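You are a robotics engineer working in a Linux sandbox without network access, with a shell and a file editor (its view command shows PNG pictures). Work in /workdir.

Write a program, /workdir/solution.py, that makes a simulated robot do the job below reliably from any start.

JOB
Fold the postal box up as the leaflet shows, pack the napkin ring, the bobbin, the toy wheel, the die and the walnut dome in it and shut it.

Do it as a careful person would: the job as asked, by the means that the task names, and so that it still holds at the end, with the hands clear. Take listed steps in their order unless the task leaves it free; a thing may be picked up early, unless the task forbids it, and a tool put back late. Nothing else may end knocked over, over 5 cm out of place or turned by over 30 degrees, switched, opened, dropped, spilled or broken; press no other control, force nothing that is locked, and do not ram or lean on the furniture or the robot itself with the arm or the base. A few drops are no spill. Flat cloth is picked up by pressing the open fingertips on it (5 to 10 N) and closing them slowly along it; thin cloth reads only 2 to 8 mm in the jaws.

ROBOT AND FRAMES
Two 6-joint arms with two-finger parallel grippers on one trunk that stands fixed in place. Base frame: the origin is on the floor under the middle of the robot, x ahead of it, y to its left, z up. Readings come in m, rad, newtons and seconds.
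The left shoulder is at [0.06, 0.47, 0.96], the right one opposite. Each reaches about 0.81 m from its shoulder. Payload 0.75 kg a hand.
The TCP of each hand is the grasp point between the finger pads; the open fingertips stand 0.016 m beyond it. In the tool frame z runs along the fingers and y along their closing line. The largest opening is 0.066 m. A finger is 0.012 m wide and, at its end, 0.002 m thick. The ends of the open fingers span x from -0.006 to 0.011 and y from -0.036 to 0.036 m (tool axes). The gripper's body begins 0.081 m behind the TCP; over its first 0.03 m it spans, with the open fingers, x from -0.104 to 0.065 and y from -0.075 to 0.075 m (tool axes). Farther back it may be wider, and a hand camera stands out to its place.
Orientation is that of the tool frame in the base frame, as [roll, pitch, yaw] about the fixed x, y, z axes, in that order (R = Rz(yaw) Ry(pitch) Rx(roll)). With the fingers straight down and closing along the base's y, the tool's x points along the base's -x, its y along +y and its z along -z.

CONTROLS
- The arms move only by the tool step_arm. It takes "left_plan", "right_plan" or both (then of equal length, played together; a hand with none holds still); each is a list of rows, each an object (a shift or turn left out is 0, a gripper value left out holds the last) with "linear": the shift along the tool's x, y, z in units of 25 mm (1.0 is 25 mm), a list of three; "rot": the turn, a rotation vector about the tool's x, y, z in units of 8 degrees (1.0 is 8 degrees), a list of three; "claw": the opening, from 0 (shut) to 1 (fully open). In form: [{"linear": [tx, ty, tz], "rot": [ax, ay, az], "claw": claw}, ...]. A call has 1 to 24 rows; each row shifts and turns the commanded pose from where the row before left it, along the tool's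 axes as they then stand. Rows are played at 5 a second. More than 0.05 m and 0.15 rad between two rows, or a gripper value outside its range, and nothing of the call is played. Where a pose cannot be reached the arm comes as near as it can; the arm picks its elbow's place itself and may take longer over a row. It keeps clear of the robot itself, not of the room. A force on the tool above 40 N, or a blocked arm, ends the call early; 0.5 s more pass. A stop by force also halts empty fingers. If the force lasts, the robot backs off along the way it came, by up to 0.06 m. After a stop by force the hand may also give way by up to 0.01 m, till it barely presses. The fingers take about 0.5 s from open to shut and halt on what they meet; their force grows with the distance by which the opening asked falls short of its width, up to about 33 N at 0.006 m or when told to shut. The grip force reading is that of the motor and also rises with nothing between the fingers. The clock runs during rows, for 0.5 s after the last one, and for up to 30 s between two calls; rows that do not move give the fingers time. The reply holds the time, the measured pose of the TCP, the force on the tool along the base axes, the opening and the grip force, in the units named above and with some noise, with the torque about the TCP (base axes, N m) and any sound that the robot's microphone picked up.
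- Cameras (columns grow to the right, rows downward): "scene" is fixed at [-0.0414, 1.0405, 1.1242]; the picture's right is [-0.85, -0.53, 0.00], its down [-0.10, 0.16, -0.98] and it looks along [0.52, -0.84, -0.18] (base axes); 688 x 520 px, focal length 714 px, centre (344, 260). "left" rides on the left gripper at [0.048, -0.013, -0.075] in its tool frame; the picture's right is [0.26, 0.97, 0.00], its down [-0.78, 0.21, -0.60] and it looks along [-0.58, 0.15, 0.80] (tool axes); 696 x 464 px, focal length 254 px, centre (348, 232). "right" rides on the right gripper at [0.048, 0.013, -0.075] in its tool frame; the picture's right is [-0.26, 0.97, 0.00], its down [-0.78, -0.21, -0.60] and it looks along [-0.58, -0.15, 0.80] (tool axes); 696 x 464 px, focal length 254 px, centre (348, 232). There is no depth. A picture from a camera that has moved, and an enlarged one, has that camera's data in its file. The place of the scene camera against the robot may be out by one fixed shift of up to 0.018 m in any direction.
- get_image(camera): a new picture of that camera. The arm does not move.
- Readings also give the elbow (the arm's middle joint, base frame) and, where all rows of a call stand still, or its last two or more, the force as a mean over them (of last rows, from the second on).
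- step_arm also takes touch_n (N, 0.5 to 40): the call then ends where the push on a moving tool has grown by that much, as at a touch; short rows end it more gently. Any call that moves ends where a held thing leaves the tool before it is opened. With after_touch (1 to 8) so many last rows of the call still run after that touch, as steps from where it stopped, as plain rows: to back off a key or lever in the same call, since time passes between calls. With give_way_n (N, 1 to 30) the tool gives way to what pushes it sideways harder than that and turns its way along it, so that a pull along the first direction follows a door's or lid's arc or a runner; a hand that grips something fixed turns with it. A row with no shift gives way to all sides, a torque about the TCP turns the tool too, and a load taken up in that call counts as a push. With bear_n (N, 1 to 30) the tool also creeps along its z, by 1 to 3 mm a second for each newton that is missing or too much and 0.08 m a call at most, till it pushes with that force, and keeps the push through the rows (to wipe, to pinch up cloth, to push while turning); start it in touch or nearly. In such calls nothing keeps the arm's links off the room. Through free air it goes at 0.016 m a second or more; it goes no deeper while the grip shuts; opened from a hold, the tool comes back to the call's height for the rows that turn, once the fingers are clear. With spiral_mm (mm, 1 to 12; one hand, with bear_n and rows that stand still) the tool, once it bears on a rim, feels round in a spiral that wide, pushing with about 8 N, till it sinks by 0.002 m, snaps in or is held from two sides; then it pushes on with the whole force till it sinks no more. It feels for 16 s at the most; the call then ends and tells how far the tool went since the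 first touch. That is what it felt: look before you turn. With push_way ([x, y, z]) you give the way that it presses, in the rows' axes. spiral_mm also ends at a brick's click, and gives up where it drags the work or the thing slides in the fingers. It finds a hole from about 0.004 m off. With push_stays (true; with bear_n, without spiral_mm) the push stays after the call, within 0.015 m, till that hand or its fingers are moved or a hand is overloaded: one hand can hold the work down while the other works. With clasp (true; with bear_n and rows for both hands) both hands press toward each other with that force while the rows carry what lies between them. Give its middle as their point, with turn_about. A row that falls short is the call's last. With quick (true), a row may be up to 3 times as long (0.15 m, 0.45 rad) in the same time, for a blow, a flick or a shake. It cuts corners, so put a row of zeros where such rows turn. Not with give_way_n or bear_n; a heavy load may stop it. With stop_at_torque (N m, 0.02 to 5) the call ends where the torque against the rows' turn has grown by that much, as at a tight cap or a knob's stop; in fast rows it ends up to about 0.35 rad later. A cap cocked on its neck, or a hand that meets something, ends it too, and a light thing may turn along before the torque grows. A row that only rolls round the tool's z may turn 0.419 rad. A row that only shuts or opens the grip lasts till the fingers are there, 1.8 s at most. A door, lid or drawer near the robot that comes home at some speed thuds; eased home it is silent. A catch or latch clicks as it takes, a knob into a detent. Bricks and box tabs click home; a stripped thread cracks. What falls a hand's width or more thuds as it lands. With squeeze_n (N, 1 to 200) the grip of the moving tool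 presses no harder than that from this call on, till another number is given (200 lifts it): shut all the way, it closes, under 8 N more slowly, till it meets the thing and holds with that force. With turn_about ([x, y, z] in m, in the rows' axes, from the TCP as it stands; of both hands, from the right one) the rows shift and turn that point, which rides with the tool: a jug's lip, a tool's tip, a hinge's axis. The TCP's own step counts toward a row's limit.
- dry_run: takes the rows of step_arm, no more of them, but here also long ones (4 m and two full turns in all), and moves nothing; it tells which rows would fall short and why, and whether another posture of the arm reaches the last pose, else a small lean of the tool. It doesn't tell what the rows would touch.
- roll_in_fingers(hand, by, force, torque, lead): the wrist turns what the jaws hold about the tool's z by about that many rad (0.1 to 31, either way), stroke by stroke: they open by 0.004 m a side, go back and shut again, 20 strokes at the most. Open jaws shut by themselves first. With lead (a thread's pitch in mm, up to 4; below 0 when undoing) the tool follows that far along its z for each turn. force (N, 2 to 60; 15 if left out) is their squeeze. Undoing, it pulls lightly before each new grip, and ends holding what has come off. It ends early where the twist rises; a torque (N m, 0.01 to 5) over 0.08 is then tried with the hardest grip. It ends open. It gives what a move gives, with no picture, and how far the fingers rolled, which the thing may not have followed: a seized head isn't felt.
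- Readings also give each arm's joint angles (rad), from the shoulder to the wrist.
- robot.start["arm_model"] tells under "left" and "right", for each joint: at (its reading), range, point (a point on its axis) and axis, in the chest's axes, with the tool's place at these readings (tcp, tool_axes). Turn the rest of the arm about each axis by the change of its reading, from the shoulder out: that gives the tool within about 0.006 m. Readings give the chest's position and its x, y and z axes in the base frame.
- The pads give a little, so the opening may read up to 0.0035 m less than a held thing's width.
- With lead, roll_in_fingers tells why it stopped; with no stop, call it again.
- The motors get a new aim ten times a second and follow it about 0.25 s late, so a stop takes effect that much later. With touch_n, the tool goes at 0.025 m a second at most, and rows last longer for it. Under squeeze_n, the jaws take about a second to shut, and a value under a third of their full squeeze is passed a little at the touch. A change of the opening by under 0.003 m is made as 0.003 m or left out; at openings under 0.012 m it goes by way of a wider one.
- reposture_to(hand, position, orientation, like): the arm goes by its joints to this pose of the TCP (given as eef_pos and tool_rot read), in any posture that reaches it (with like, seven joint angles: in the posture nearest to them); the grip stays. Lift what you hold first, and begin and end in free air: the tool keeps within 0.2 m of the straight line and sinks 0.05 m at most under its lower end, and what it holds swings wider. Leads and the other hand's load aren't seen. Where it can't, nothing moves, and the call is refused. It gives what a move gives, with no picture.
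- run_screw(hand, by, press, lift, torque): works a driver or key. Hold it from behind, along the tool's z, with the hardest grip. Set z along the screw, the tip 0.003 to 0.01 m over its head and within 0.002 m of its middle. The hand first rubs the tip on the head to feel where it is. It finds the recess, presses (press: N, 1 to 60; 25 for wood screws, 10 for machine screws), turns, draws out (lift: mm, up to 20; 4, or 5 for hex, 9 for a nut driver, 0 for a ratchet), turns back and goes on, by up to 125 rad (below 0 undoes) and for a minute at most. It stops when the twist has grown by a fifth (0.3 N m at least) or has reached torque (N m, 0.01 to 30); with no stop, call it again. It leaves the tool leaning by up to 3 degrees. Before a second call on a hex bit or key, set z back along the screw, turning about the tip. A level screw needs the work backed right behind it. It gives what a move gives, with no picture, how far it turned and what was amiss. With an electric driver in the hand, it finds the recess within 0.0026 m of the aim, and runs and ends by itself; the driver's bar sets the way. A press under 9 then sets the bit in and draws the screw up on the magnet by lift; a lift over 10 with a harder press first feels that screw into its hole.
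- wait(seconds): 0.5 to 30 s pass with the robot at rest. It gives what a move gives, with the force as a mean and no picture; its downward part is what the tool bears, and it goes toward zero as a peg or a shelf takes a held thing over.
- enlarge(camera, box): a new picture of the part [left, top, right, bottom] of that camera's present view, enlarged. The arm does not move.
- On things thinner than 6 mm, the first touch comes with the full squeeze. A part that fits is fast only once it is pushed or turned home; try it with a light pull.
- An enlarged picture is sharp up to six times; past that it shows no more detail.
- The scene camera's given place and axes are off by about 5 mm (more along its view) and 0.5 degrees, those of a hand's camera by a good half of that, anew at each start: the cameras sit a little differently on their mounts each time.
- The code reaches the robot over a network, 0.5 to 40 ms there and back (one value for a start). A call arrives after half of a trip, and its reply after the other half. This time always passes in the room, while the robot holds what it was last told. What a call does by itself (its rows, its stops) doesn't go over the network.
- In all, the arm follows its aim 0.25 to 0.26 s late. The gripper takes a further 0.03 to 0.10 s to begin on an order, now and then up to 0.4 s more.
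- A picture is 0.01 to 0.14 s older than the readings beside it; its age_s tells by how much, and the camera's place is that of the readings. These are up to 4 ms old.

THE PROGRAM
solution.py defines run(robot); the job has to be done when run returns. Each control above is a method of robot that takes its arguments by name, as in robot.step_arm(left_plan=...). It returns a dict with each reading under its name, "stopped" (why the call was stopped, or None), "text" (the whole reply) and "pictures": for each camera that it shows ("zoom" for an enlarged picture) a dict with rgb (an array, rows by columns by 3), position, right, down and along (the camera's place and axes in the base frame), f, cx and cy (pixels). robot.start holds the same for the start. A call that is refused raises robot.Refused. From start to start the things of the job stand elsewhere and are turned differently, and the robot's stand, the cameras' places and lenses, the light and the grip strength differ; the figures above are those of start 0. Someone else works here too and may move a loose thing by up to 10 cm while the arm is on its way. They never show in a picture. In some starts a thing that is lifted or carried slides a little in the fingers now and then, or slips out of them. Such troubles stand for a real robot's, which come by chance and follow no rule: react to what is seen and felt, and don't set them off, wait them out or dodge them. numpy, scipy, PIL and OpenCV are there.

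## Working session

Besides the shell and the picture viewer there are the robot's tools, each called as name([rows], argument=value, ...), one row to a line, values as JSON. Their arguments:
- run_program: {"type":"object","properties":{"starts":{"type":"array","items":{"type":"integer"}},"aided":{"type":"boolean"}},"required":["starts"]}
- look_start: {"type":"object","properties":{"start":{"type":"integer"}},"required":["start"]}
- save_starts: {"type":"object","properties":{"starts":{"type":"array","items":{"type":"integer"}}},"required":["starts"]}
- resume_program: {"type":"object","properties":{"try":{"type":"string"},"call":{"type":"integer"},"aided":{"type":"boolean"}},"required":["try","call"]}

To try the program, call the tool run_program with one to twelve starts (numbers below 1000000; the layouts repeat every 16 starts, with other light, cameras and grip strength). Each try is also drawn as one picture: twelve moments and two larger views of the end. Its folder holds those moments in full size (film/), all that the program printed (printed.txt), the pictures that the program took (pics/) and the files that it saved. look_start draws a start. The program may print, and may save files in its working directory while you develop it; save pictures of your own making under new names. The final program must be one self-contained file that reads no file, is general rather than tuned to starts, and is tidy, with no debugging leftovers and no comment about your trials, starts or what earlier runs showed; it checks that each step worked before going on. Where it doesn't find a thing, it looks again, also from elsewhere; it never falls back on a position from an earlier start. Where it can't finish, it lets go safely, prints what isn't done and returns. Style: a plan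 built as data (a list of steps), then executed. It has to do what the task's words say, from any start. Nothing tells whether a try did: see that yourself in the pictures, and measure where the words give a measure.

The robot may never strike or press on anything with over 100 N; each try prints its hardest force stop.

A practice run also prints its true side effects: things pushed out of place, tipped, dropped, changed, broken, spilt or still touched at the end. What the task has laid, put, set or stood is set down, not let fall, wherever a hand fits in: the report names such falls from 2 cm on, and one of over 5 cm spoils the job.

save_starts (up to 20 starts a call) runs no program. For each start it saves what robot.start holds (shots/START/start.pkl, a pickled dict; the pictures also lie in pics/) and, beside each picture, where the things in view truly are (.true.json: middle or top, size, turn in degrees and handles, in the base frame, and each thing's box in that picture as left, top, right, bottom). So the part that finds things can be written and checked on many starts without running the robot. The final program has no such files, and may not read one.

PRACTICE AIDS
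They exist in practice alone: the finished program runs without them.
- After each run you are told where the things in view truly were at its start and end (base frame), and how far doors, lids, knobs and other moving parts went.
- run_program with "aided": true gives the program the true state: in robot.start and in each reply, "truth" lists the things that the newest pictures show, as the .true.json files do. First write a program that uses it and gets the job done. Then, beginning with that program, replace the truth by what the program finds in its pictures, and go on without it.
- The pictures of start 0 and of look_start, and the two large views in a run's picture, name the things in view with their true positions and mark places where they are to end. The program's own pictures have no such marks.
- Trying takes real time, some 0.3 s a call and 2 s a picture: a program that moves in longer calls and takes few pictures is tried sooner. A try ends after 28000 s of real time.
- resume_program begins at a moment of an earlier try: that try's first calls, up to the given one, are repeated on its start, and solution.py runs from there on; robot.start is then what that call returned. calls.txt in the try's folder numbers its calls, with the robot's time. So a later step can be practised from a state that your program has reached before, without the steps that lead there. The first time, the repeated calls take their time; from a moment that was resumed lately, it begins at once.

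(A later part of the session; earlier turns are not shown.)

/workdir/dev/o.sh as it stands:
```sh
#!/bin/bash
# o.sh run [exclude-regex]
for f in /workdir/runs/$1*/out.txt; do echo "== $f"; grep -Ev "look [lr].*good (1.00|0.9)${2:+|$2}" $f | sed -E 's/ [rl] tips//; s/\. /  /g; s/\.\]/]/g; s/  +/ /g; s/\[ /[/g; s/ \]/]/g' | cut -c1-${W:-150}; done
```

```bash
cd /workdir; ls runs/085*/ runs/085*/film | head -60; W=150 dev/o.sh 085 'drag|roll|pry|touch|down|took|left [ntbdw]' | tail -75
```

```text
runs/085_start3/:
calls.txt
film
film.png
log.pkl
mark1099.pkl
mark558.pkl
mark643.pkl
mark659.pkl
mark752.pkl
mark787.pkl
mark818.pkl
mark844.pkl
mark898.pkl
mark914.pkl
mark928.pkl
mark952.pkl
mark965.pkl
out.txt
p0561.png
p0563.png
p0577.png
p0589.png
p0602.png
p0604.png
p0619.png
p0621.png
p0643.png
p0645.png
p0659.png
p0661.png
p0675.png
p0677.png
p0692.png
p0695.png
p0712.png
p0714.png
p0733.png
p0736.png
p0752.png
p0754.png
p0762.png
p0765.png
p0787.png
p0793.png
p0800.png
p0815.png
p0823.png
p0830.png
p0841.png
p0848.png
p0860.png
p0864.png
p0873.png
p0875.png
p0884.png
p0886.png
p0888.png
p0894.png
p0901.png
 T 931 {bobbin: (0.389, -0.1, 0.759, 0), toy wheel: (0.349, -0.126, 0.753, 0)}
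 T 942 {die: (0.558, -0.035, 0.755, 0)}
 T 948 {die: (0.43, -0.101, 0.808, 1)}
 948 look r n 45 good 0.56 dx [0.7 0.1 -0] err [1.6 -5.8] -0.3 
MARK 952 1725s 396s [25] pack the walnut dome
 route from [0.196 0.357] 56 -> here right cost 0.12 score 1.07 {} 
 T 955 {die: (0.427, -0.099, 0.758, 0)}
 T 961 {walnut dome: (0.381, -0.061, 0.808, 1)}
 961 look r n 35 good 0.57 dx [0.3 0.2 0] err [1.6 -6.1] -0.4 
MARK 965 1749s 406s [26] shut the lid
 route from [0.196 0.358] 56 -> [0.21 0.349] 56 right cost 0.17 score 0.96 {'figures': (1, 15, 32)} 
 T 967 {walnut dome: (0.38, -0.064, 0.757, 0)}
 967 look r n 61 good 0.72 dx [0.9 -0.2 -0] err [1.1 -6.7] -0.5 
 T 976 {box: (0.391, -0.092, 57.0, 0), napkin ring: (0.401, -0.141, 0.757, 0), bobbin: (0.391, -0.086, 0.759, 0), toy wheel: (0.351, -0.112, 0.753, 0)
 SYNC place
 doubt 1.1 976 look r n 85 good 0.69 dx [5.8 4.1 -0] err [1 -7] -0.6 
 route from [0.207 0.347] 56 -> here right cost 0.36 score 0.22 {'figures': (1, 28, 32)} 
 T 981 {lid flap: 54, lid: -2}
 981 look l n 48 good 0.83 dx [-0.1 0.6 -0.3] err [1.2 -7.1] -0.6 
 987 pin: [84.7 1.1 44.7] [83.1 0.2 45.8] lag [-0.7 -0.7 1.8] F [1 1 19] w 2.1/4.0 sq 0
 T 988 {front wall: 90}
 988 look r n 14 good 0.21 dx [-0 0.1 -0] err [1.3 -7.1] -0.6 {'back wall': (28, 28), 'lid': (-1, -2)}
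 991 swing [74 8]: [-124 3 175.3] [-124.1 -2.5 172.5] lag [2.1 0.8 -1.5] F [-5 1 0] w 6.2/6.0 sq 0
 T 992 {lid flap: 55, right front ear: 91, lid: 6}
 993 swing [88 48]: [-38.2 4.4 101.2] [-38.3 -1.1 98.3] lag [-1.3 -0.6 -6.2] F [1 -0 4] w 6.2/6.0 sq 0
 T 994 {lid: 42, back wall: 91}
 996 level: [-29 5 72.8] [-29 -0.5 69.9] lag [-0.9 -1.1 -3.8] F [-4 2 3] w 6.2/6.0 sq 0
 T 999 {lid: 66}
 1001 on lid: [99.4 0.3 84.1] [48.1 0.3 89.2] lag [0.5 -0.3 -1.1] F [-3 -9 -0] w 51.5/52.0 sq 0
 T 1002 {lid: 71, front wall: 89}
 1010 braced: [-91.9 1.4 27] [-137.9 10.6 0] lag [0.1 -1 0.5] F [0 1 21] w 54.1/56.0 sq 0
 T 1011 {back wall: 90}
 1012 tuck 13: [86.6 1.2 77.9] [35.1 1.3 82.7] lag [-1.8 -1.2 0.6] F [5 9 0] w 51.7/52.0 sq 1
 1013 tuck 5: [74.5 0.9 77] [22.7 1.1 82.2] lag [2.7 -0.9 -1.1] F [6 8 1] w 52.0/52.0 sq 2
 1014 tuck -2: [67.5 2.1 75.5] [15.5 2.5 80.7] lag [3.1 -2.3 -1.6] F [7 6 2] w 52.2/52.0 sq 2
 1015 tuck -5: [65.7 0.3 74.7] [13.6 0.5 79.9] lag [2.1 -0.4 -1.7] F [11 9 2] w 52.4/52.0 sq 3
 1018 tucked: [65.7 -0.3 73.8] [13.5 -0.2 79] lag [2.1 0.2 -0.8] F [8 4 3] w 52.4/52.0 sq 3
 1021 entered: [69 0.8 50.6] [18.3 0.8 63] lag [1.3 -0.9 0.4] F [1 -9 -0] w 52.2/52.0 sq 2
 T 1022 {back wall: 86, lid: 84, right lid wing: 89, left lid wing: 94}
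 1024 clear: [97.4 0.6 53.5] [47.3 0.6 65.6] lag [-0.6 -0.5 1.9] F [-2 -8 -2] w 51.5/52.0 sq 0
 T 1025 {lid flap: 90, box: (0.4, -0.078, 56.0, 0), napkin ring: (0.409, -0.129, 0.757, 0), bobbin: (0.4, -0.073, 0.759, 0), toy wheel: (0.359, -0.099
 1030 home: [95.2 -9 46.2] [49.7 -8.4 66.7] lag [-0.2 8 -22.8] F [2 6 26] w 49.9/52.0 sq 0
 T 1031 {lid flap: 91, front wall: 91, lid: 86, box: (0.405, -0.085, 56.0, 0), napkin ring: (0.414, -0.136, 0.757, 0), bobbin: (0.405, -0.079, 0.759, 
 1033 off: [97.1 -7.7 65.4] [50 -6.9 86.3] lag [-1.1 -1.1 0.6] F [0 1 -3] w 51.5/52.0 sq 0
 T 1034 {lid flap: 90, front wall: 89}
 SYNC place
 doubt 9.6 look: no fit
 route from [0.226 0.346] 56 -> here right cost 0.07 score 0.95 {'figures': (-1, 15, 32)} 
 T 1041 {right front ear: 90}
 look: no fit
 1047 pin: [87.3 35 40.5] [82 35 42.6] lag [-1.5 0 4.8] F [1 -4 32] w 5.7/4.0 sq 5
 T 1048 {front wall: 90}
 1048 look r n 28 good 0.86 dx [-1.1 3.4 0] err [7 -1.3] -2.7 {'back wall': (87, 86), 'lid': (86, 86)}
 1050 swing [87 86]: [-28.2 -3.4 51.3] [-28.2 3.2 53.1] lag [1.9 0.7 -1.1] F [-5 2 2] w 6.9/6.0 sq 0
 1052 swing [88 96]: [-22.1 -3.3 43.1] [-22.1 2.9 44.8] lag [-2.4 0.8 -6] F [-7 1 8] w 6.4/6.0 sq 0
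 T 1053 {lid: 92, wall top: 81, front wall: 90, lid flap: 88, back wall: 91}
 1054 level: [-20.7 -2.4 43.3] [-20.7 3.8 45] lag [-3.7 -0 -6.2] F [-5 2 8] w 6.4/6.0 sq 0
 T 1055 {right back ear: 90, wall top: 80}
 look: no fit
 1059 on lid: [99 0.2 84.7] [47.5 0 89.7] lag [1.1 -0.1 -1.7] F [-3 -9 -1] w 51.7/52.0 sq 0
 T 1060 {front wall: 89}
 1069 braced: [-92.6 0.9 27.4] [-138 5.8 -0.6] lag [0.5 -0.6 0.6] F [8 -2 17] w 53.6/56.0 sq 0
 T 1070 {back wall: 90, lid: 93, box: (0.41, -0.078, 56.0, 0), napkin ring: (0.419, -0.129, 0.757, 0), bobbin: (0.41, -0.072, 0.759, 0), toy wheel: (0
 1071 tuck 13: [83.7 2.5 77] [32.2 2.7 82.1] lag [1 -2.5 1.3] F [3 9 1] w 51.7/52.0 sq 0
 1072 tuck 5: [67.9 3.9 75.5] [16.5 4.2 81] lag [9 -3.9 0.3] F [1 7 1] w 51.7/52.0 sq 0
 1073 tuck -2: [58.7 3.2 74.2] [7.3 3.7 79.8] lag [11.4 -3.3 -0.5] F [2 6 1] w 51.7/52.0 sq 0
 1074 tuck -5: [55.4 3.3 73.5] [4 3.8 79.2] lag [11.9 -3.4 -0.8] F [3 6 0] w 51.7/52.0 sq 0
 1077 tucked: [53.5 3.3 73.4] [2.2 3.9 79.2] lag [13.7 -3.5 -0.7] F [-0 -0 1] w 51.7/52.0 sq 0
 1083 entered: [70 1.1 51.1] [19.8 1.1 63.5] lag [0.1 -1.1 -0.1] F [-0 -2 -2] w 51.7/52.0 sq 0
 1086 clear: [99.1 1.3 52] [48.8 1 63.9] lag [-2.1 -1.1 3.5] F [-2 -9 -1] w 51.7/52.0 sq 0
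 1092 home: [96.9 1.1 19.5] [49.5 1.2 40.3] lag [-0.8 -1.1 3.5] F [-1 -2 1] w 51.7/52.0 sq 0
 1095 off: [99 3.6 37.4] [51.4 3.4 57.7] lag [-1.4 -1.9 1.9] F [-0 -5 -2] w 51.7/52.0 sq 0
 SYNC place
 doubt 11.6 1099 look l n 53 good 0.72 dx [10.3 2.7 0.1] err [-3.2 2] 2.9 {'back wall': (90, 90), 'lid': (93, 93)}
MARK 1099 1922s 505s [27] end
```

View /workdir/runs/085_start3/film.png

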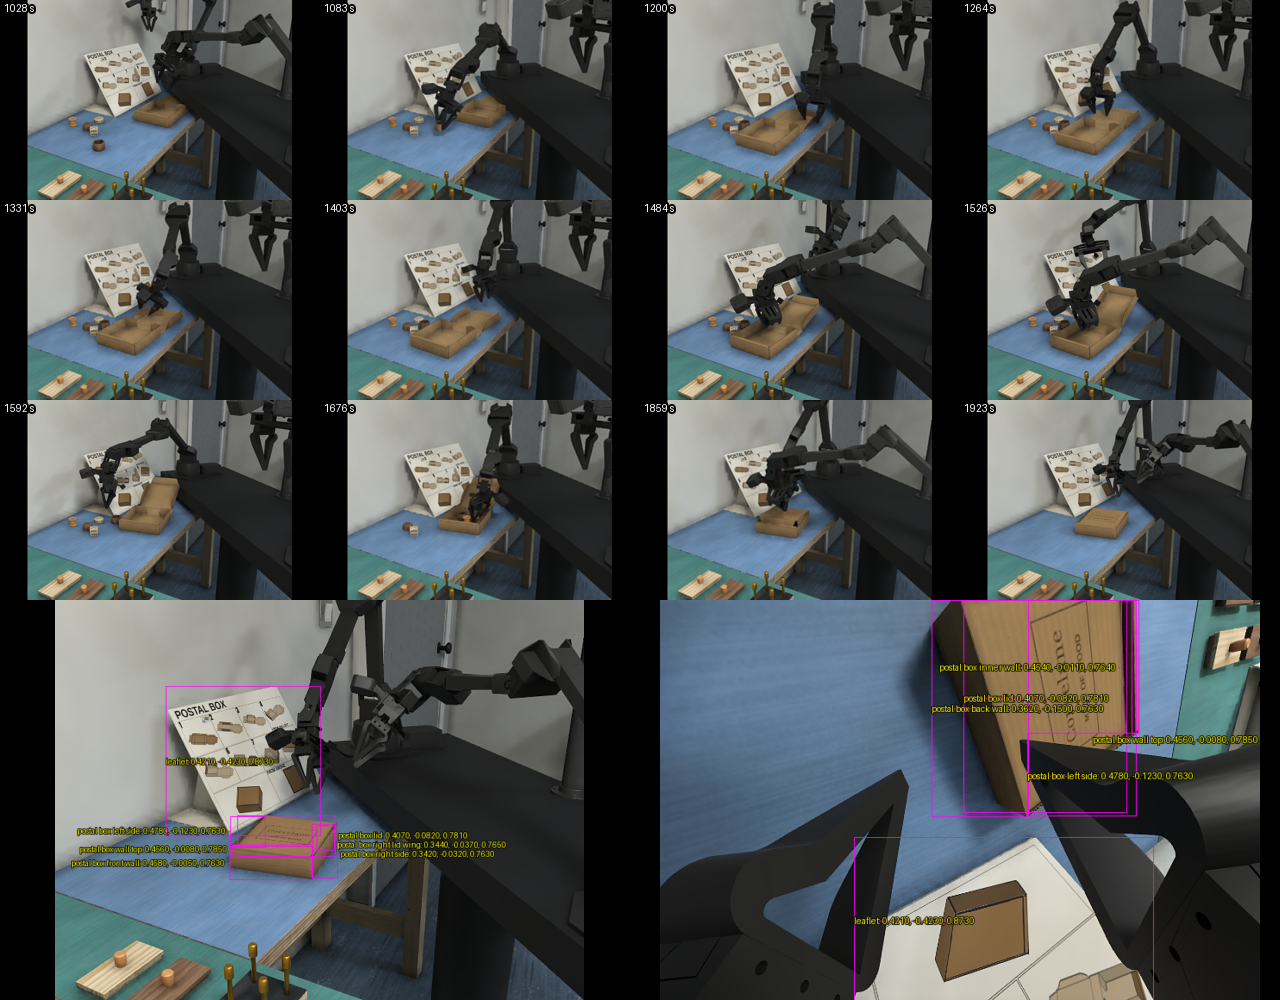

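```bash
cd /workdir; cat src/i_fold.py src/k_items.py
```

```text
# ---------------------------------------------------------------- folding a panel with one hand
# One fingertip pins the card beside the crease while the other takes the panel's edge up and over.
# Figures here are in mm and degrees.

LEVERS = {"side": 43, "wing": 35, "flap": 34, "inner wall": 43.5}


def sin(degrees):
    return np.sin(degrees * DEG)


def cos(degrees):
    return np.cos(degrees * DEG)


def bend(angles, name):
    """How far a panel is folded. The inner wall's two creases count as one."""
    return (angles[name] + (name == "inner wall") * angles["wall top"]) / DEG


def bent(angles, name, degrees):
    if name == "inner wall":
        return {**angles, name: degrees * DEG / 2, "wall top": degrees * DEG / 2}
    return {**angles, name: degrees * DEG}


def springs_back(name, peak):
    """The angle that a panel comes to rest at after being folded so far."""
    return 0.585 * (peak - (28 if name == "inner wall" else 14)) + 3


def jaw_gap(length, angle, pin, tilt):
    """The opening at which the outer finger touches the panel, the inner tip being so far from the crease."""
    along, normal = np.array([cos(angle), sin(angle)]), np.array([sin(angle), -cos(angle)])
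    pts = np.r_[np.linspace(0, length, 200)[:, None] * along + 1.5 * normal, [length * along - 1.5 * normal]]
    across, up = ((pts - (-pin, 1.5)) @ [[cos(tilt), -sin(tilt)], [sin(tilt), cos(tilt)]]).T
    return np.max((across - np.tan(5.5 * DEG) * up)[up >= 0], initial=0)


def following(length, pin, start, first_tilt, tilt):
    """The panel's angle while its edge keeps its place on the tilting finger."""
    up = length * sin(start - first_tilt) + pin * (sin(tilt) - sin(first_tilt))
    return tilt + np.arcsin(np.clip(up / length, -1, 1)) / DEG


def prying(length, pin, start, first_tilt, most):
    """The tilts that lift the edge till closing the fingers can take over."""
    tilts = [first_tilt]
    while tilts[-1] < most and (len(tilts) < 3 or following(length, pin, start, first_tilt, tilts[-1]) - tilts[-1] < 38):
        tilts.append(min(most, tilts[-1] + min(1 + 0.25 * (tilts[-1] - first_tilt), 3)))
    return tilts[1:]


def rolling(length, pin, tilt, angle, end, most):
    """Pairs of tilt and panel angle that roll the panel over."""
    def on_arc(a):
        return np.arctan2(0.6 * length * sin(a), pin + 0.6 * length * cos(a)) / DEG

    top = min(most, on_arc(np.arange(90, 180)).max())
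    angles = np.linspace(angle, end, int(max((top - tilt) / 3.5, (end - angle) / 7)) + 2)[1:]
    ramp = tilt + (top - tilt) * np.minimum((angles - angle) / max(min(end, top + 65) - angle, 25), 1)
    return np.column_stack([np.where(angles > 125, np.minimum(ramp, on_arc(angles)), ramp), angles])


class Jaws:
    """Poses of a hand that closes across a crease. Places are given outwards and upwards from the crease."""

    def __init__(self, name, angles, along, flip, lean):
        two = name == "inner wall"
        at, self.out, self.up, self.axis = crease("wall top" if two else name, angles)
        self.at = at + (self.axis * along + self.out * 3.5 * two) * MM
        self.flip, self.lean = flip, lean

    def inner(self, tilt, opening, out, up=None):
        T = turn(self.axis * tilt * DEG)
        R = axes(T @ -self.up, self.flip * (T @ self.out)) @ turn(Y_ * self.lean * DEG)
        up = (1.5 + max(0, 2 * sin(tilt)) if up is None else up) + 4.8 * abs(sin(self.lean))
        return self.at + (self.out * out + self.up * up) * MM - R @ (TIP - Y_ * self.flip * opening * MM / 2), R, opening * MM

    def outer(self, tilt, opening, out, up=-1.5):
        return self.inner(tilt, opening, out - opening * cos(tilt), up - opening * sin(tilt))

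    def landed(self, world, arm):
        """The same jaws at the place along the crease where the hand has come down."""
        jaws = copy(self)
        jaws.at = self.at + self.axis * ((world.point_in_box(arm.tip()) - self.at) @ self.axis)
        return jaws

    def tip(self, world, arm, finger):
        """Where the inner (-1) or outer (1) fingertip is."""
        at = (world.point_in_box(arm.tip(finger * self.flip)) - self.at) / MM
        return at @ self.out, at @ self.up - 4.8 * abs(sin(self.lean))


class Fold:
    """One stroke, repeated if need be, that leaves a panel resting at no less than an angle."""

    tries = 5

    def __init__(self, name, least, aim, exact=False):
        self.name, self.least, self.aim, self.exact = name, least, aim, exact
        self.length = next(length for kind, length in LEVERS.items() if kind in name)
        self.what = f"fold the {name} to {least} degrees"
        self.extra = 0.0                                        # what the last stroke fell short by
        self.squeeze = 17 + (43 - min(self.length, 43)) / 4     # too little drops the edge, too much slides the card

    def done(self, world):
        return bend(world.angles, self.name) >= self.least

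    def result(self, angles):
        return bent(angles, self.name, max(self.aim, bend(angles, self.name)))

    def reach(self, start):
        """Where the outer tip comes down, the opening, the first tilt and the angle that the stroke ends at."""
        out = self.length * cos(start) + 4 + 2 * sin(start)
        opening = min(66, out + self.length + 2)
        end = 180 if opening - out > 0.85 * self.length else 135
        if self.exact:
            end = min(end, (self.aim + self.extra - springs_back(self.name, 0)) / 0.585 + 4)
        return out, opening, -np.arcsin(3 / opening) / DEG, end

    def ways(self, angles):
        start = bend(angles, self.name)
        out, opening, first, end = self.reach(start)
        pin, ways = opening - out, []
        others = panel_solids(angles, 8 * MM, [NAMES[k] for k in CARRIED[self.name]])
        near = panel_solids(angles, 3 * MM, [NAMES[k] for k in CARRIED[self.name]] + ["wall top"])
        tilts = (44, 39, 34) if start < 50 else (35, 30)
        places = (0,) if "wall" in self.name else (0, 25, -25)
        for most, along, flip, lean in product(tilts, places, (1, -1), (0, 10, -10, 20, -20, 30, -30)):
            jaws = Jaws(self.name, angles, along, flip, lean)
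            last = min(end, most + 90)
            poses = [jaws.outer(first, opening, out, 60), jaws.outer(first, opening, out),
                     jaws.inner(most * 0.6, opening - 10, -pin), jaws.inner(most, jaw_gap(self.length, last, pin, most), -pin)]
            cost = (abs(lean) / 40) ** 2 + abs(along) / 250 + (tilts[0] - most) / 35
            way = Way(poses, cost, [jaws.at, jaws.at - jaws.out * pin * MM], jaws=jaws, most=most)
            if way.room(others, near) > 0:
                ways.append(way)
        return ways

    def do(self, world, way):
        arm, jaws, length = world.arms[way.hand], way.jaws, self.length
        out, opening, tilt, end = self.reach(bend(world.angles, self.name))
        world.travel(arm.hand, world.to_base(jaws.outer(tilt, opening, out, 60)))
        world.look(arm.hand, [self.name])
        start = angle = bend(world.angles, self.name)
        if self.done(world):
            return
        out, opening, tilt, end = self.reach(start)
        landing = world.to_base((jaws.at + jaws.out * out * MM, np.eye(3)))[0]
        under = 4 * (start < 10 and distance(landing, [world.table]) > 14 * MM)     # beyond the table's edge
        tilt -= np.arcsin(under / opening) / DEG
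        finger = -jaws.flip * (1 if under else 0.4)
        pose = world.to_base(jaws.outer(tilt, opening, out, -1.5 - under))
        arm.move([raised(pose, 12 * MM)], free=True)
        arm.settle(*raised(pose, 9 * MM)[:2], tries=1)
        arm.move([pose], step=3 * MM, rest=0)
        arm.bear(pose, 11, finger, (1,))
        jaws, opening = jaws.landed(world, arm), arm.width / MM
        pin = -jaws.tip(world, arm, -1)[0]
        note(world, arm, "touch")
        pose, arm.opening = world.to_base(jaws.inner(tilt, opening, -pin)), arm.width
        if start - tilt < 38:
            pose = world.to_base(jaws.inner(tilt, min(opening - 3.1, jaw_gap(length, start, pin, tilt) + 1), -pin))
            arm.press([pose], 11, finger, squeeze_n=8)
            arm.boost = min(arm.boost, 3)
        arm.bear(pose, 26 if start - tilt < 38 else 20, finger, (0.8, 1))
        note(world, arm, "down")
        pin = -jaws.tip(world, arm, -1)[0]
        inner = -pin
        if start - tilt < 38:
            tilt, angle, pin, inner = self.pry(world, arm, jaws, start, tilt, pin, way.most)
        if angle - tilt > 33:
            tilt, angle = self.roll(world, arm, jaws, tilt, angle, pin, inner, end, way.most)
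        opening, inner = min(66, arm.width / MM + 8), jaws.tip(world, arm, -1)[0]
        arm.opening = arm.width + MM
        arm.press([world.to_base(jaws.inner(tilt, opening, inner))], 12, -jaws.flip)
        arm.move([world.to_base(jaws.inner(tilt, opening, inner, 10)), world.to_base(jaws.inner(0, 66, inner, 60))],
                 step=10 * MM, spin=5 * DEG)
        world.angles = bent(world.angles, self.name, max(start, springs_back(self.name, angle)))
        world.disturbed()
        was = world.to_base((jaws.at, np.eye(3)))[0]
        world.inspect(arm.hand, [self.name])
        if angle < 45:
            self.squeeze += 3 if (world.point_in_box(was) - jaws.at) @ jaws.out < 3 * MM else -2
        if start > 50:
            self.extra = np.clip(self.extra + self.aim - bend(world.angles, self.name), 0, 12)

    def pry(self, world, arm, jaws, start, first, pin, most):
        """Pinch the edge lightly and tilt the hand about the inner tip."""
        def gap(t):
            return jaw_gap(self.length, following(self.length, pin, start, first, t), pin, t)

        squeeze, tilt = self.squeeze - 0.3 * (start - first), first
        arm.grip((gap(first) - 10) * MM, squeeze_n=squeeze)
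        for _ in range(3):
            if arm.squeeze < 0.6 * squeeze:
                arm.grip(arm.opening)
        inner, inwards = jaws.tip(world, arm, -1)[0], -box_frame(world.place)[1] @ jaws.out
        pin += np.clip(arm.width / MM - gap(first) + 1.5, -8, 0)
        tilts = prying(self.length, pin, start, first, most)
        for part in np.array_split(tilts, max(1, len(tilts) // 3)):
            off = arm.width / MM - gap(tilt)
            shut = min(arm.opening, (gap(part[-1]) + off - 6) * MM)
            shut = arm.opening if arm.opening - shut < 0.1 * MM else min(shut, arm.opening - 3.1 * MM)
            arm.play([(arm.joints_for(*world.to_base(jaws.inner(t, gap(t) + off, inner))[:2]), shut, 28, -jaws.flip,
                       inwards * np.interp(t - first, (0, 3, 8, 28), (0, 6, 6, 4))) for t in part],
                     squeeze_n=max(4, squeeze - 0.5 * max(0, part.mean() - 8)))
            arm.adapt(28)
            tilt = part[-1]
            note(world, arm, f"pry {tilt:.0f} {gap(tilt) + off:.1f}", 2)
            if arm.width / MM - gap(tilt) - off < -4:
                break
        return tilt, following(self.length, pin, start, first, tilt), pin, inner

    def roll(self, world, arm, jaws, tilt, angle, pin, inner, end, most):
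        """Close the fingers to take the panel over, then let it come back slowly."""
        def at(t, a, tight=1.5):
            gap = min(66, jaw_gap(self.length, a, pin, t))
            return *world.to_base(jaws.inner(t, gap - tight / 2, inner))[:2], max(gap - tight, 0) * MM

        angles = np.arange(angle, max(end, angle + 1))
        angle = angles[np.argmin([abs(jaw_gap(self.length, a, pin, tilt) - arm.width / MM) for a in angles])]
        arm.opening, path, passed = arm.width, rolling(self.length, pin, tilt, angle, max(end, angle + 1), most), []
        for part in np.array_split(path, (len(path) + 3) // 4):
            arm.press([at(*step) for step in part], 21, -jaws.flip, squeeze_n=12, spin=5 * DEG)
            passed += list(part)
            note(world, arm, f"roll {part[-1][0]:.0f} {part[-1][1]:.0f} {arm.opening / MM:.1f}", 2)
            if arm.width - arm.opening > 5 * MM:
                break
        peak, arm.opening = passed[-1][1], arm.width
        loose = max(max(t for t, _ in passed) + 35, springs_back(self.name, peak) + 8)
        back = [step for step in passed[::-1] if step[1] > loose][1::2]
        back.append((back[-1][0] if back else passed[-1][0], min(loose, peak)))
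        arm.press([at(*step, 0) for step in back], 15, -jaws.flip, spin=6 * DEG, step=8 * MM)
        return back[-1][0], peak


# ---------------------------------------------------------------- carrying the things

GRIPS = {"napkin ring": (15, 7), "bobbin": (28, 10), "toy wheel": (12, 5), "die": (17, 7),
         "walnut dome": (10, 3)}                                # height of the hold and the tips' way past it, mm
LEANS = (0, 12, -12, 24, -24, 34, -34, 42, -42, 49, -49)
YAWS = np.arange(0, 360, 15) * DEG
OVER_THINGS, OVER_WALLS = 40 * MM, 52 * MM


def holding(name, at, lean, yaws, floor=TABLE):
    """Tool poses that hold a thing standing at a place, closing along each of the yaws."""
    R = box_frame(np.outer(yaws, UP))[1] @ axes(-UP, X_) @ turn(Y_ * lean * DEG)
    height, past = np.array(GRIPS[name]) * MM
    return np.asarray(at)[..., None, :2] @ np.eye(2, 3) + UP * (floor + height) + R @ (UP * past - TIP), R


def hold_scores(world, hand, name, at, lean, yaws, opening, floor=TABLE):
    """How well a hand can hold a thing at a place, at each yaw; 1 is ample."""
    p, R = holding(name, at, lean, yaws, floor)
    p, R = np.stack([p, p + UP * 0.06], 1), np.stack([R, R], 1)
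    q = world.arms[hand].joints_for(p, R)
    score = np.minimum(joint_margin(q) / 0.12, 1.3)
    i = np.flatnonzero(score > 0)
    if len(i):
        solids = world.obstacles(hand, but=name, arms=False, thick=HALF)
        gaps = [distance(placed(BODY, p[i], R[i]), solids) / 0.02, distance(fingers_at(p[i], R[i], opening), solids) / 0.006,
                (distance(link_points(hand, q[i], p[i], R[i]), solids) - 0.035) / 0.02,
                (placed(CORNERS, p[i], R[i])[..., 2] - TABLE) / 0.02]
        score[i] = np.min([score[i], *(gap.min((1, 2)) for gap in gaps)], 0)
    return score - (lean / 75) ** 2


def pick_yaws(world, name):
    """The ways in which the fingers may close on a thing, and what each costs. They set a die square by themselves."""
    if name != "die":
        return YAWS, 0
    askew = np.tile([0, 8, -8, 16, -16], 4)
    return world.items[name][2] + (np.repeat(range(0, 360, 90), 5) + askew) * DEG, (askew / 28) ** 2


def picks(world, name):
    """The scores and yaws of each hand and lean that can pick a thing up."""
    found, (yaws, cost) = {}, pick_yaws(world, name)
    for hand, lean in product(HANDS, LEANS):
        score = hold_scores(world, hand, name, world.items[name], lean, yaws, min(OPEN, ITEMS[name][0] * MM + 0.022)) - cost
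        if score.max() > 0:
            found[hand, lean] = score, yaws
    return found


def transport(world, name, options, to, floor=TABLE):
    """The best (score, hand, lean, yaw at the thing, yaw at the place) to bring a thing to a place."""
    best = (0, None)
    for (hand, lean), (first, yaws) in options.items():
        if first.max() > best[0]:
            second = hold_scores(world, hand, name, to, lean, YAWS, ITEMS[name][0] * MM + 0.008, floor)
            arm = world.arms[hand]
            qa, qb = (np.nan_to_num(arm.joints_for(*holding(name, at, lean, y)))
                      for at, y in ((world.items[name], yaws), (to, YAWS)))
            score = np.minimum(first[:, None], second) - 0.06 * np.abs(qa[:, None] - qb).max(2)
            score -= 0.01 * np.abs(qa - arm.goal).max(1)[:, None]
            i, j = np.unravel_index(score.argmax(), score.shape)
            if score[i, j] > best[0]:
                best = score[i, j], hand, lean, yaws[i], YAWS[j]
    return best if best[1] else None


def carry(world, name, to, slot=None):
    """Bring a thing to a place on the table, or to a slot in the box."""
    width, floor = ITEMS[name][0] * MM, TABLE + 2 * HALF * (slot is not None)

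    def pose(at, yaw, level_of, up=0.0):
        p, R = holding(name, at, lean, [yaw], level_of)
        return p[0] + UP * up, R[0]

    for _ in range(4):
        choice = transport(world, name, picks(world, name), to, floor)
        if choice is None:
            raise Failed(f"no hand can bring the {name} there")
        _, hand, lean, yaw, last_yaw = choice
        arm, was, wide = world.arms[hand], world.items[name].copy(), min(OPEN, width + 0.022)
        world.rest(HANDS[hand == "left"])
        world.travel(hand, (*pose(was, yaw, TABLE, 0.06), OPEN))
        world.spot(hand, name)
        if np.linalg.norm((world.items[name] - was)[:2]) < 12 * MM:
            break
    else:
        raise Failed(f"the {name} does not stay put")
    at = world.items[name]
    if name == "die":
        askew = wrap(4 * (at[2] - yaw)) / 4
        yaw += askew - np.clip(askew, -16 * DEG, 16 * DEG)
    arm.move([(*pose(at, yaw, TABLE, 0.03), wide)], free=True)
    arm.move([pose(at, yaw, TABLE)], free=True)
    arm.grip(0, squeeze_n=18)
    note(world, arm, "took " + name, 2)
    if abs(arm.width - width + 1.5 * MM) > 6 * MM:
        raise Failed(f"the {name} is not in the fingers")
    held, low = arm.width, arm.pose()[0][2] - pose(at, yaw, TABLE)[0][2]

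    def check():
        if arm.width < held - 5 * MM:
            world.lost(name, arm.tip())
            raise Failed(f"the {name} slipped out")

    arm.move([pose(at, yaw, TABLE, OVER_THINGS + low)], step=10 * MM)
    check()
    high = OVER_WALLS if slot is not None or bend(world.angles, "right side") > 10 else OVER_THINGS
    world.ferry(hand, name, pose(to, last_yaw, TABLE, high + low), high + low)
    check()
    if slot is not None:
        heading = world.place[2]
        world.look(hand)
        to, last_yaw = world.to_base((np.r_[slot, 0], np.eye(3)))[0], last_yaw + world.place[2] - heading
    arm.move([pose(to, last_yaw, floor, 12 * MM + low)], free=True)
    arm.move([pose(to, last_yaw, floor, low - MM)], step=3 * MM)
    check()
    arm.grip(min(OPEN, held + 0.009), squeeze_n=200)
    arm.move([pose(to, last_yaw, floor, 0.07)], step=10 * MM)
    note(world, arm, "left " + name, 2)
    world.items[name] = np.r_[to[:2], last_yaw]
    if slot is not None:
        world.packed[name] = world.items.pop(name)
    return hand


class Pack:
    """Set a thing down in the box. The things stand like the five on a die, so the fingers fit between them."""

    tries = 4
    SLOTS = {"napkin ring": (-38, -34), "bobbin": (-3, 0), "toy wheel": (-38, 34), "die": (32, -34), "walnut dome": (32, 34)}
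    COUNTER = 0.165, 0                                          # where a far thing is stood to be taken anew

    def __init__(self, name):
        self.name, self.what, self.slot = name, f"pack the {name}", np.array(self.SLOTS[name]) * MM
        self.direct = frozenset()                               # the hands and leans that can fetch it from where it is

    def done(self, world):
        return self.name in world.packed

    def result(self, angles):
        return angles

    def ways(self, angles):
        before = list(self.SLOTS.items())[:list(ITEMS).index(self.name)]
        walls, ways = panel_solids(angles, 2.5 * MM), []
        others = walls + [item_solid(name, np.array(slot) * MM, HALF) for name, slot in before]

        def clear(at, floor):
            poses = [(lean, (p, R, (ITEMS[self.name][0] + 8) * MM)) for lean in LEANS
                     for p, R in zip(*holding(self.name, at, lean, YAWS[::2], floor))]
            found = [Way([raised(pose, 0.06), pose], (lean / 70) ** 2, [(*at, 0)], lean=lean) for lean, pose in poses]
            return [way for way in found if way.room(walls) > 6 * MM and way.room((), others) > MM]

        counter = clear(self.COUNTER, -HALF)
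        for way, hand in product(clear(self.slot, HALF), HANDS):
            again = [other for other in counter if other.lean == way.lean and np.allclose(other.R, way.R)]
            if (hand, way.lean) in self.direct:
                ways.append(copy(way))
            elif again and abs(way.lean) < 30:
                ways.append(Way([way.pose(0), way.pose(1), again[0].pose(1)], way.cost + 0.4, again[0].support,
                                helpers=[(counter, np.arange(len(counter)))]))
            else:
                continue
            ways[-1].role = hand
        return ways

    def do(self, world, way, planner):
        to = world.to_base((np.r_[self.slot, 0], np.eye(3)))[0]
        if (transport(world, self.name, picks(world, self.name), to, TABLE + 2 * HALF) or [0])[0] < ENOUGH / 2:
            planner.bring_nearer(self.name, to)
        carry(world, self.name, to, self.slot)
```

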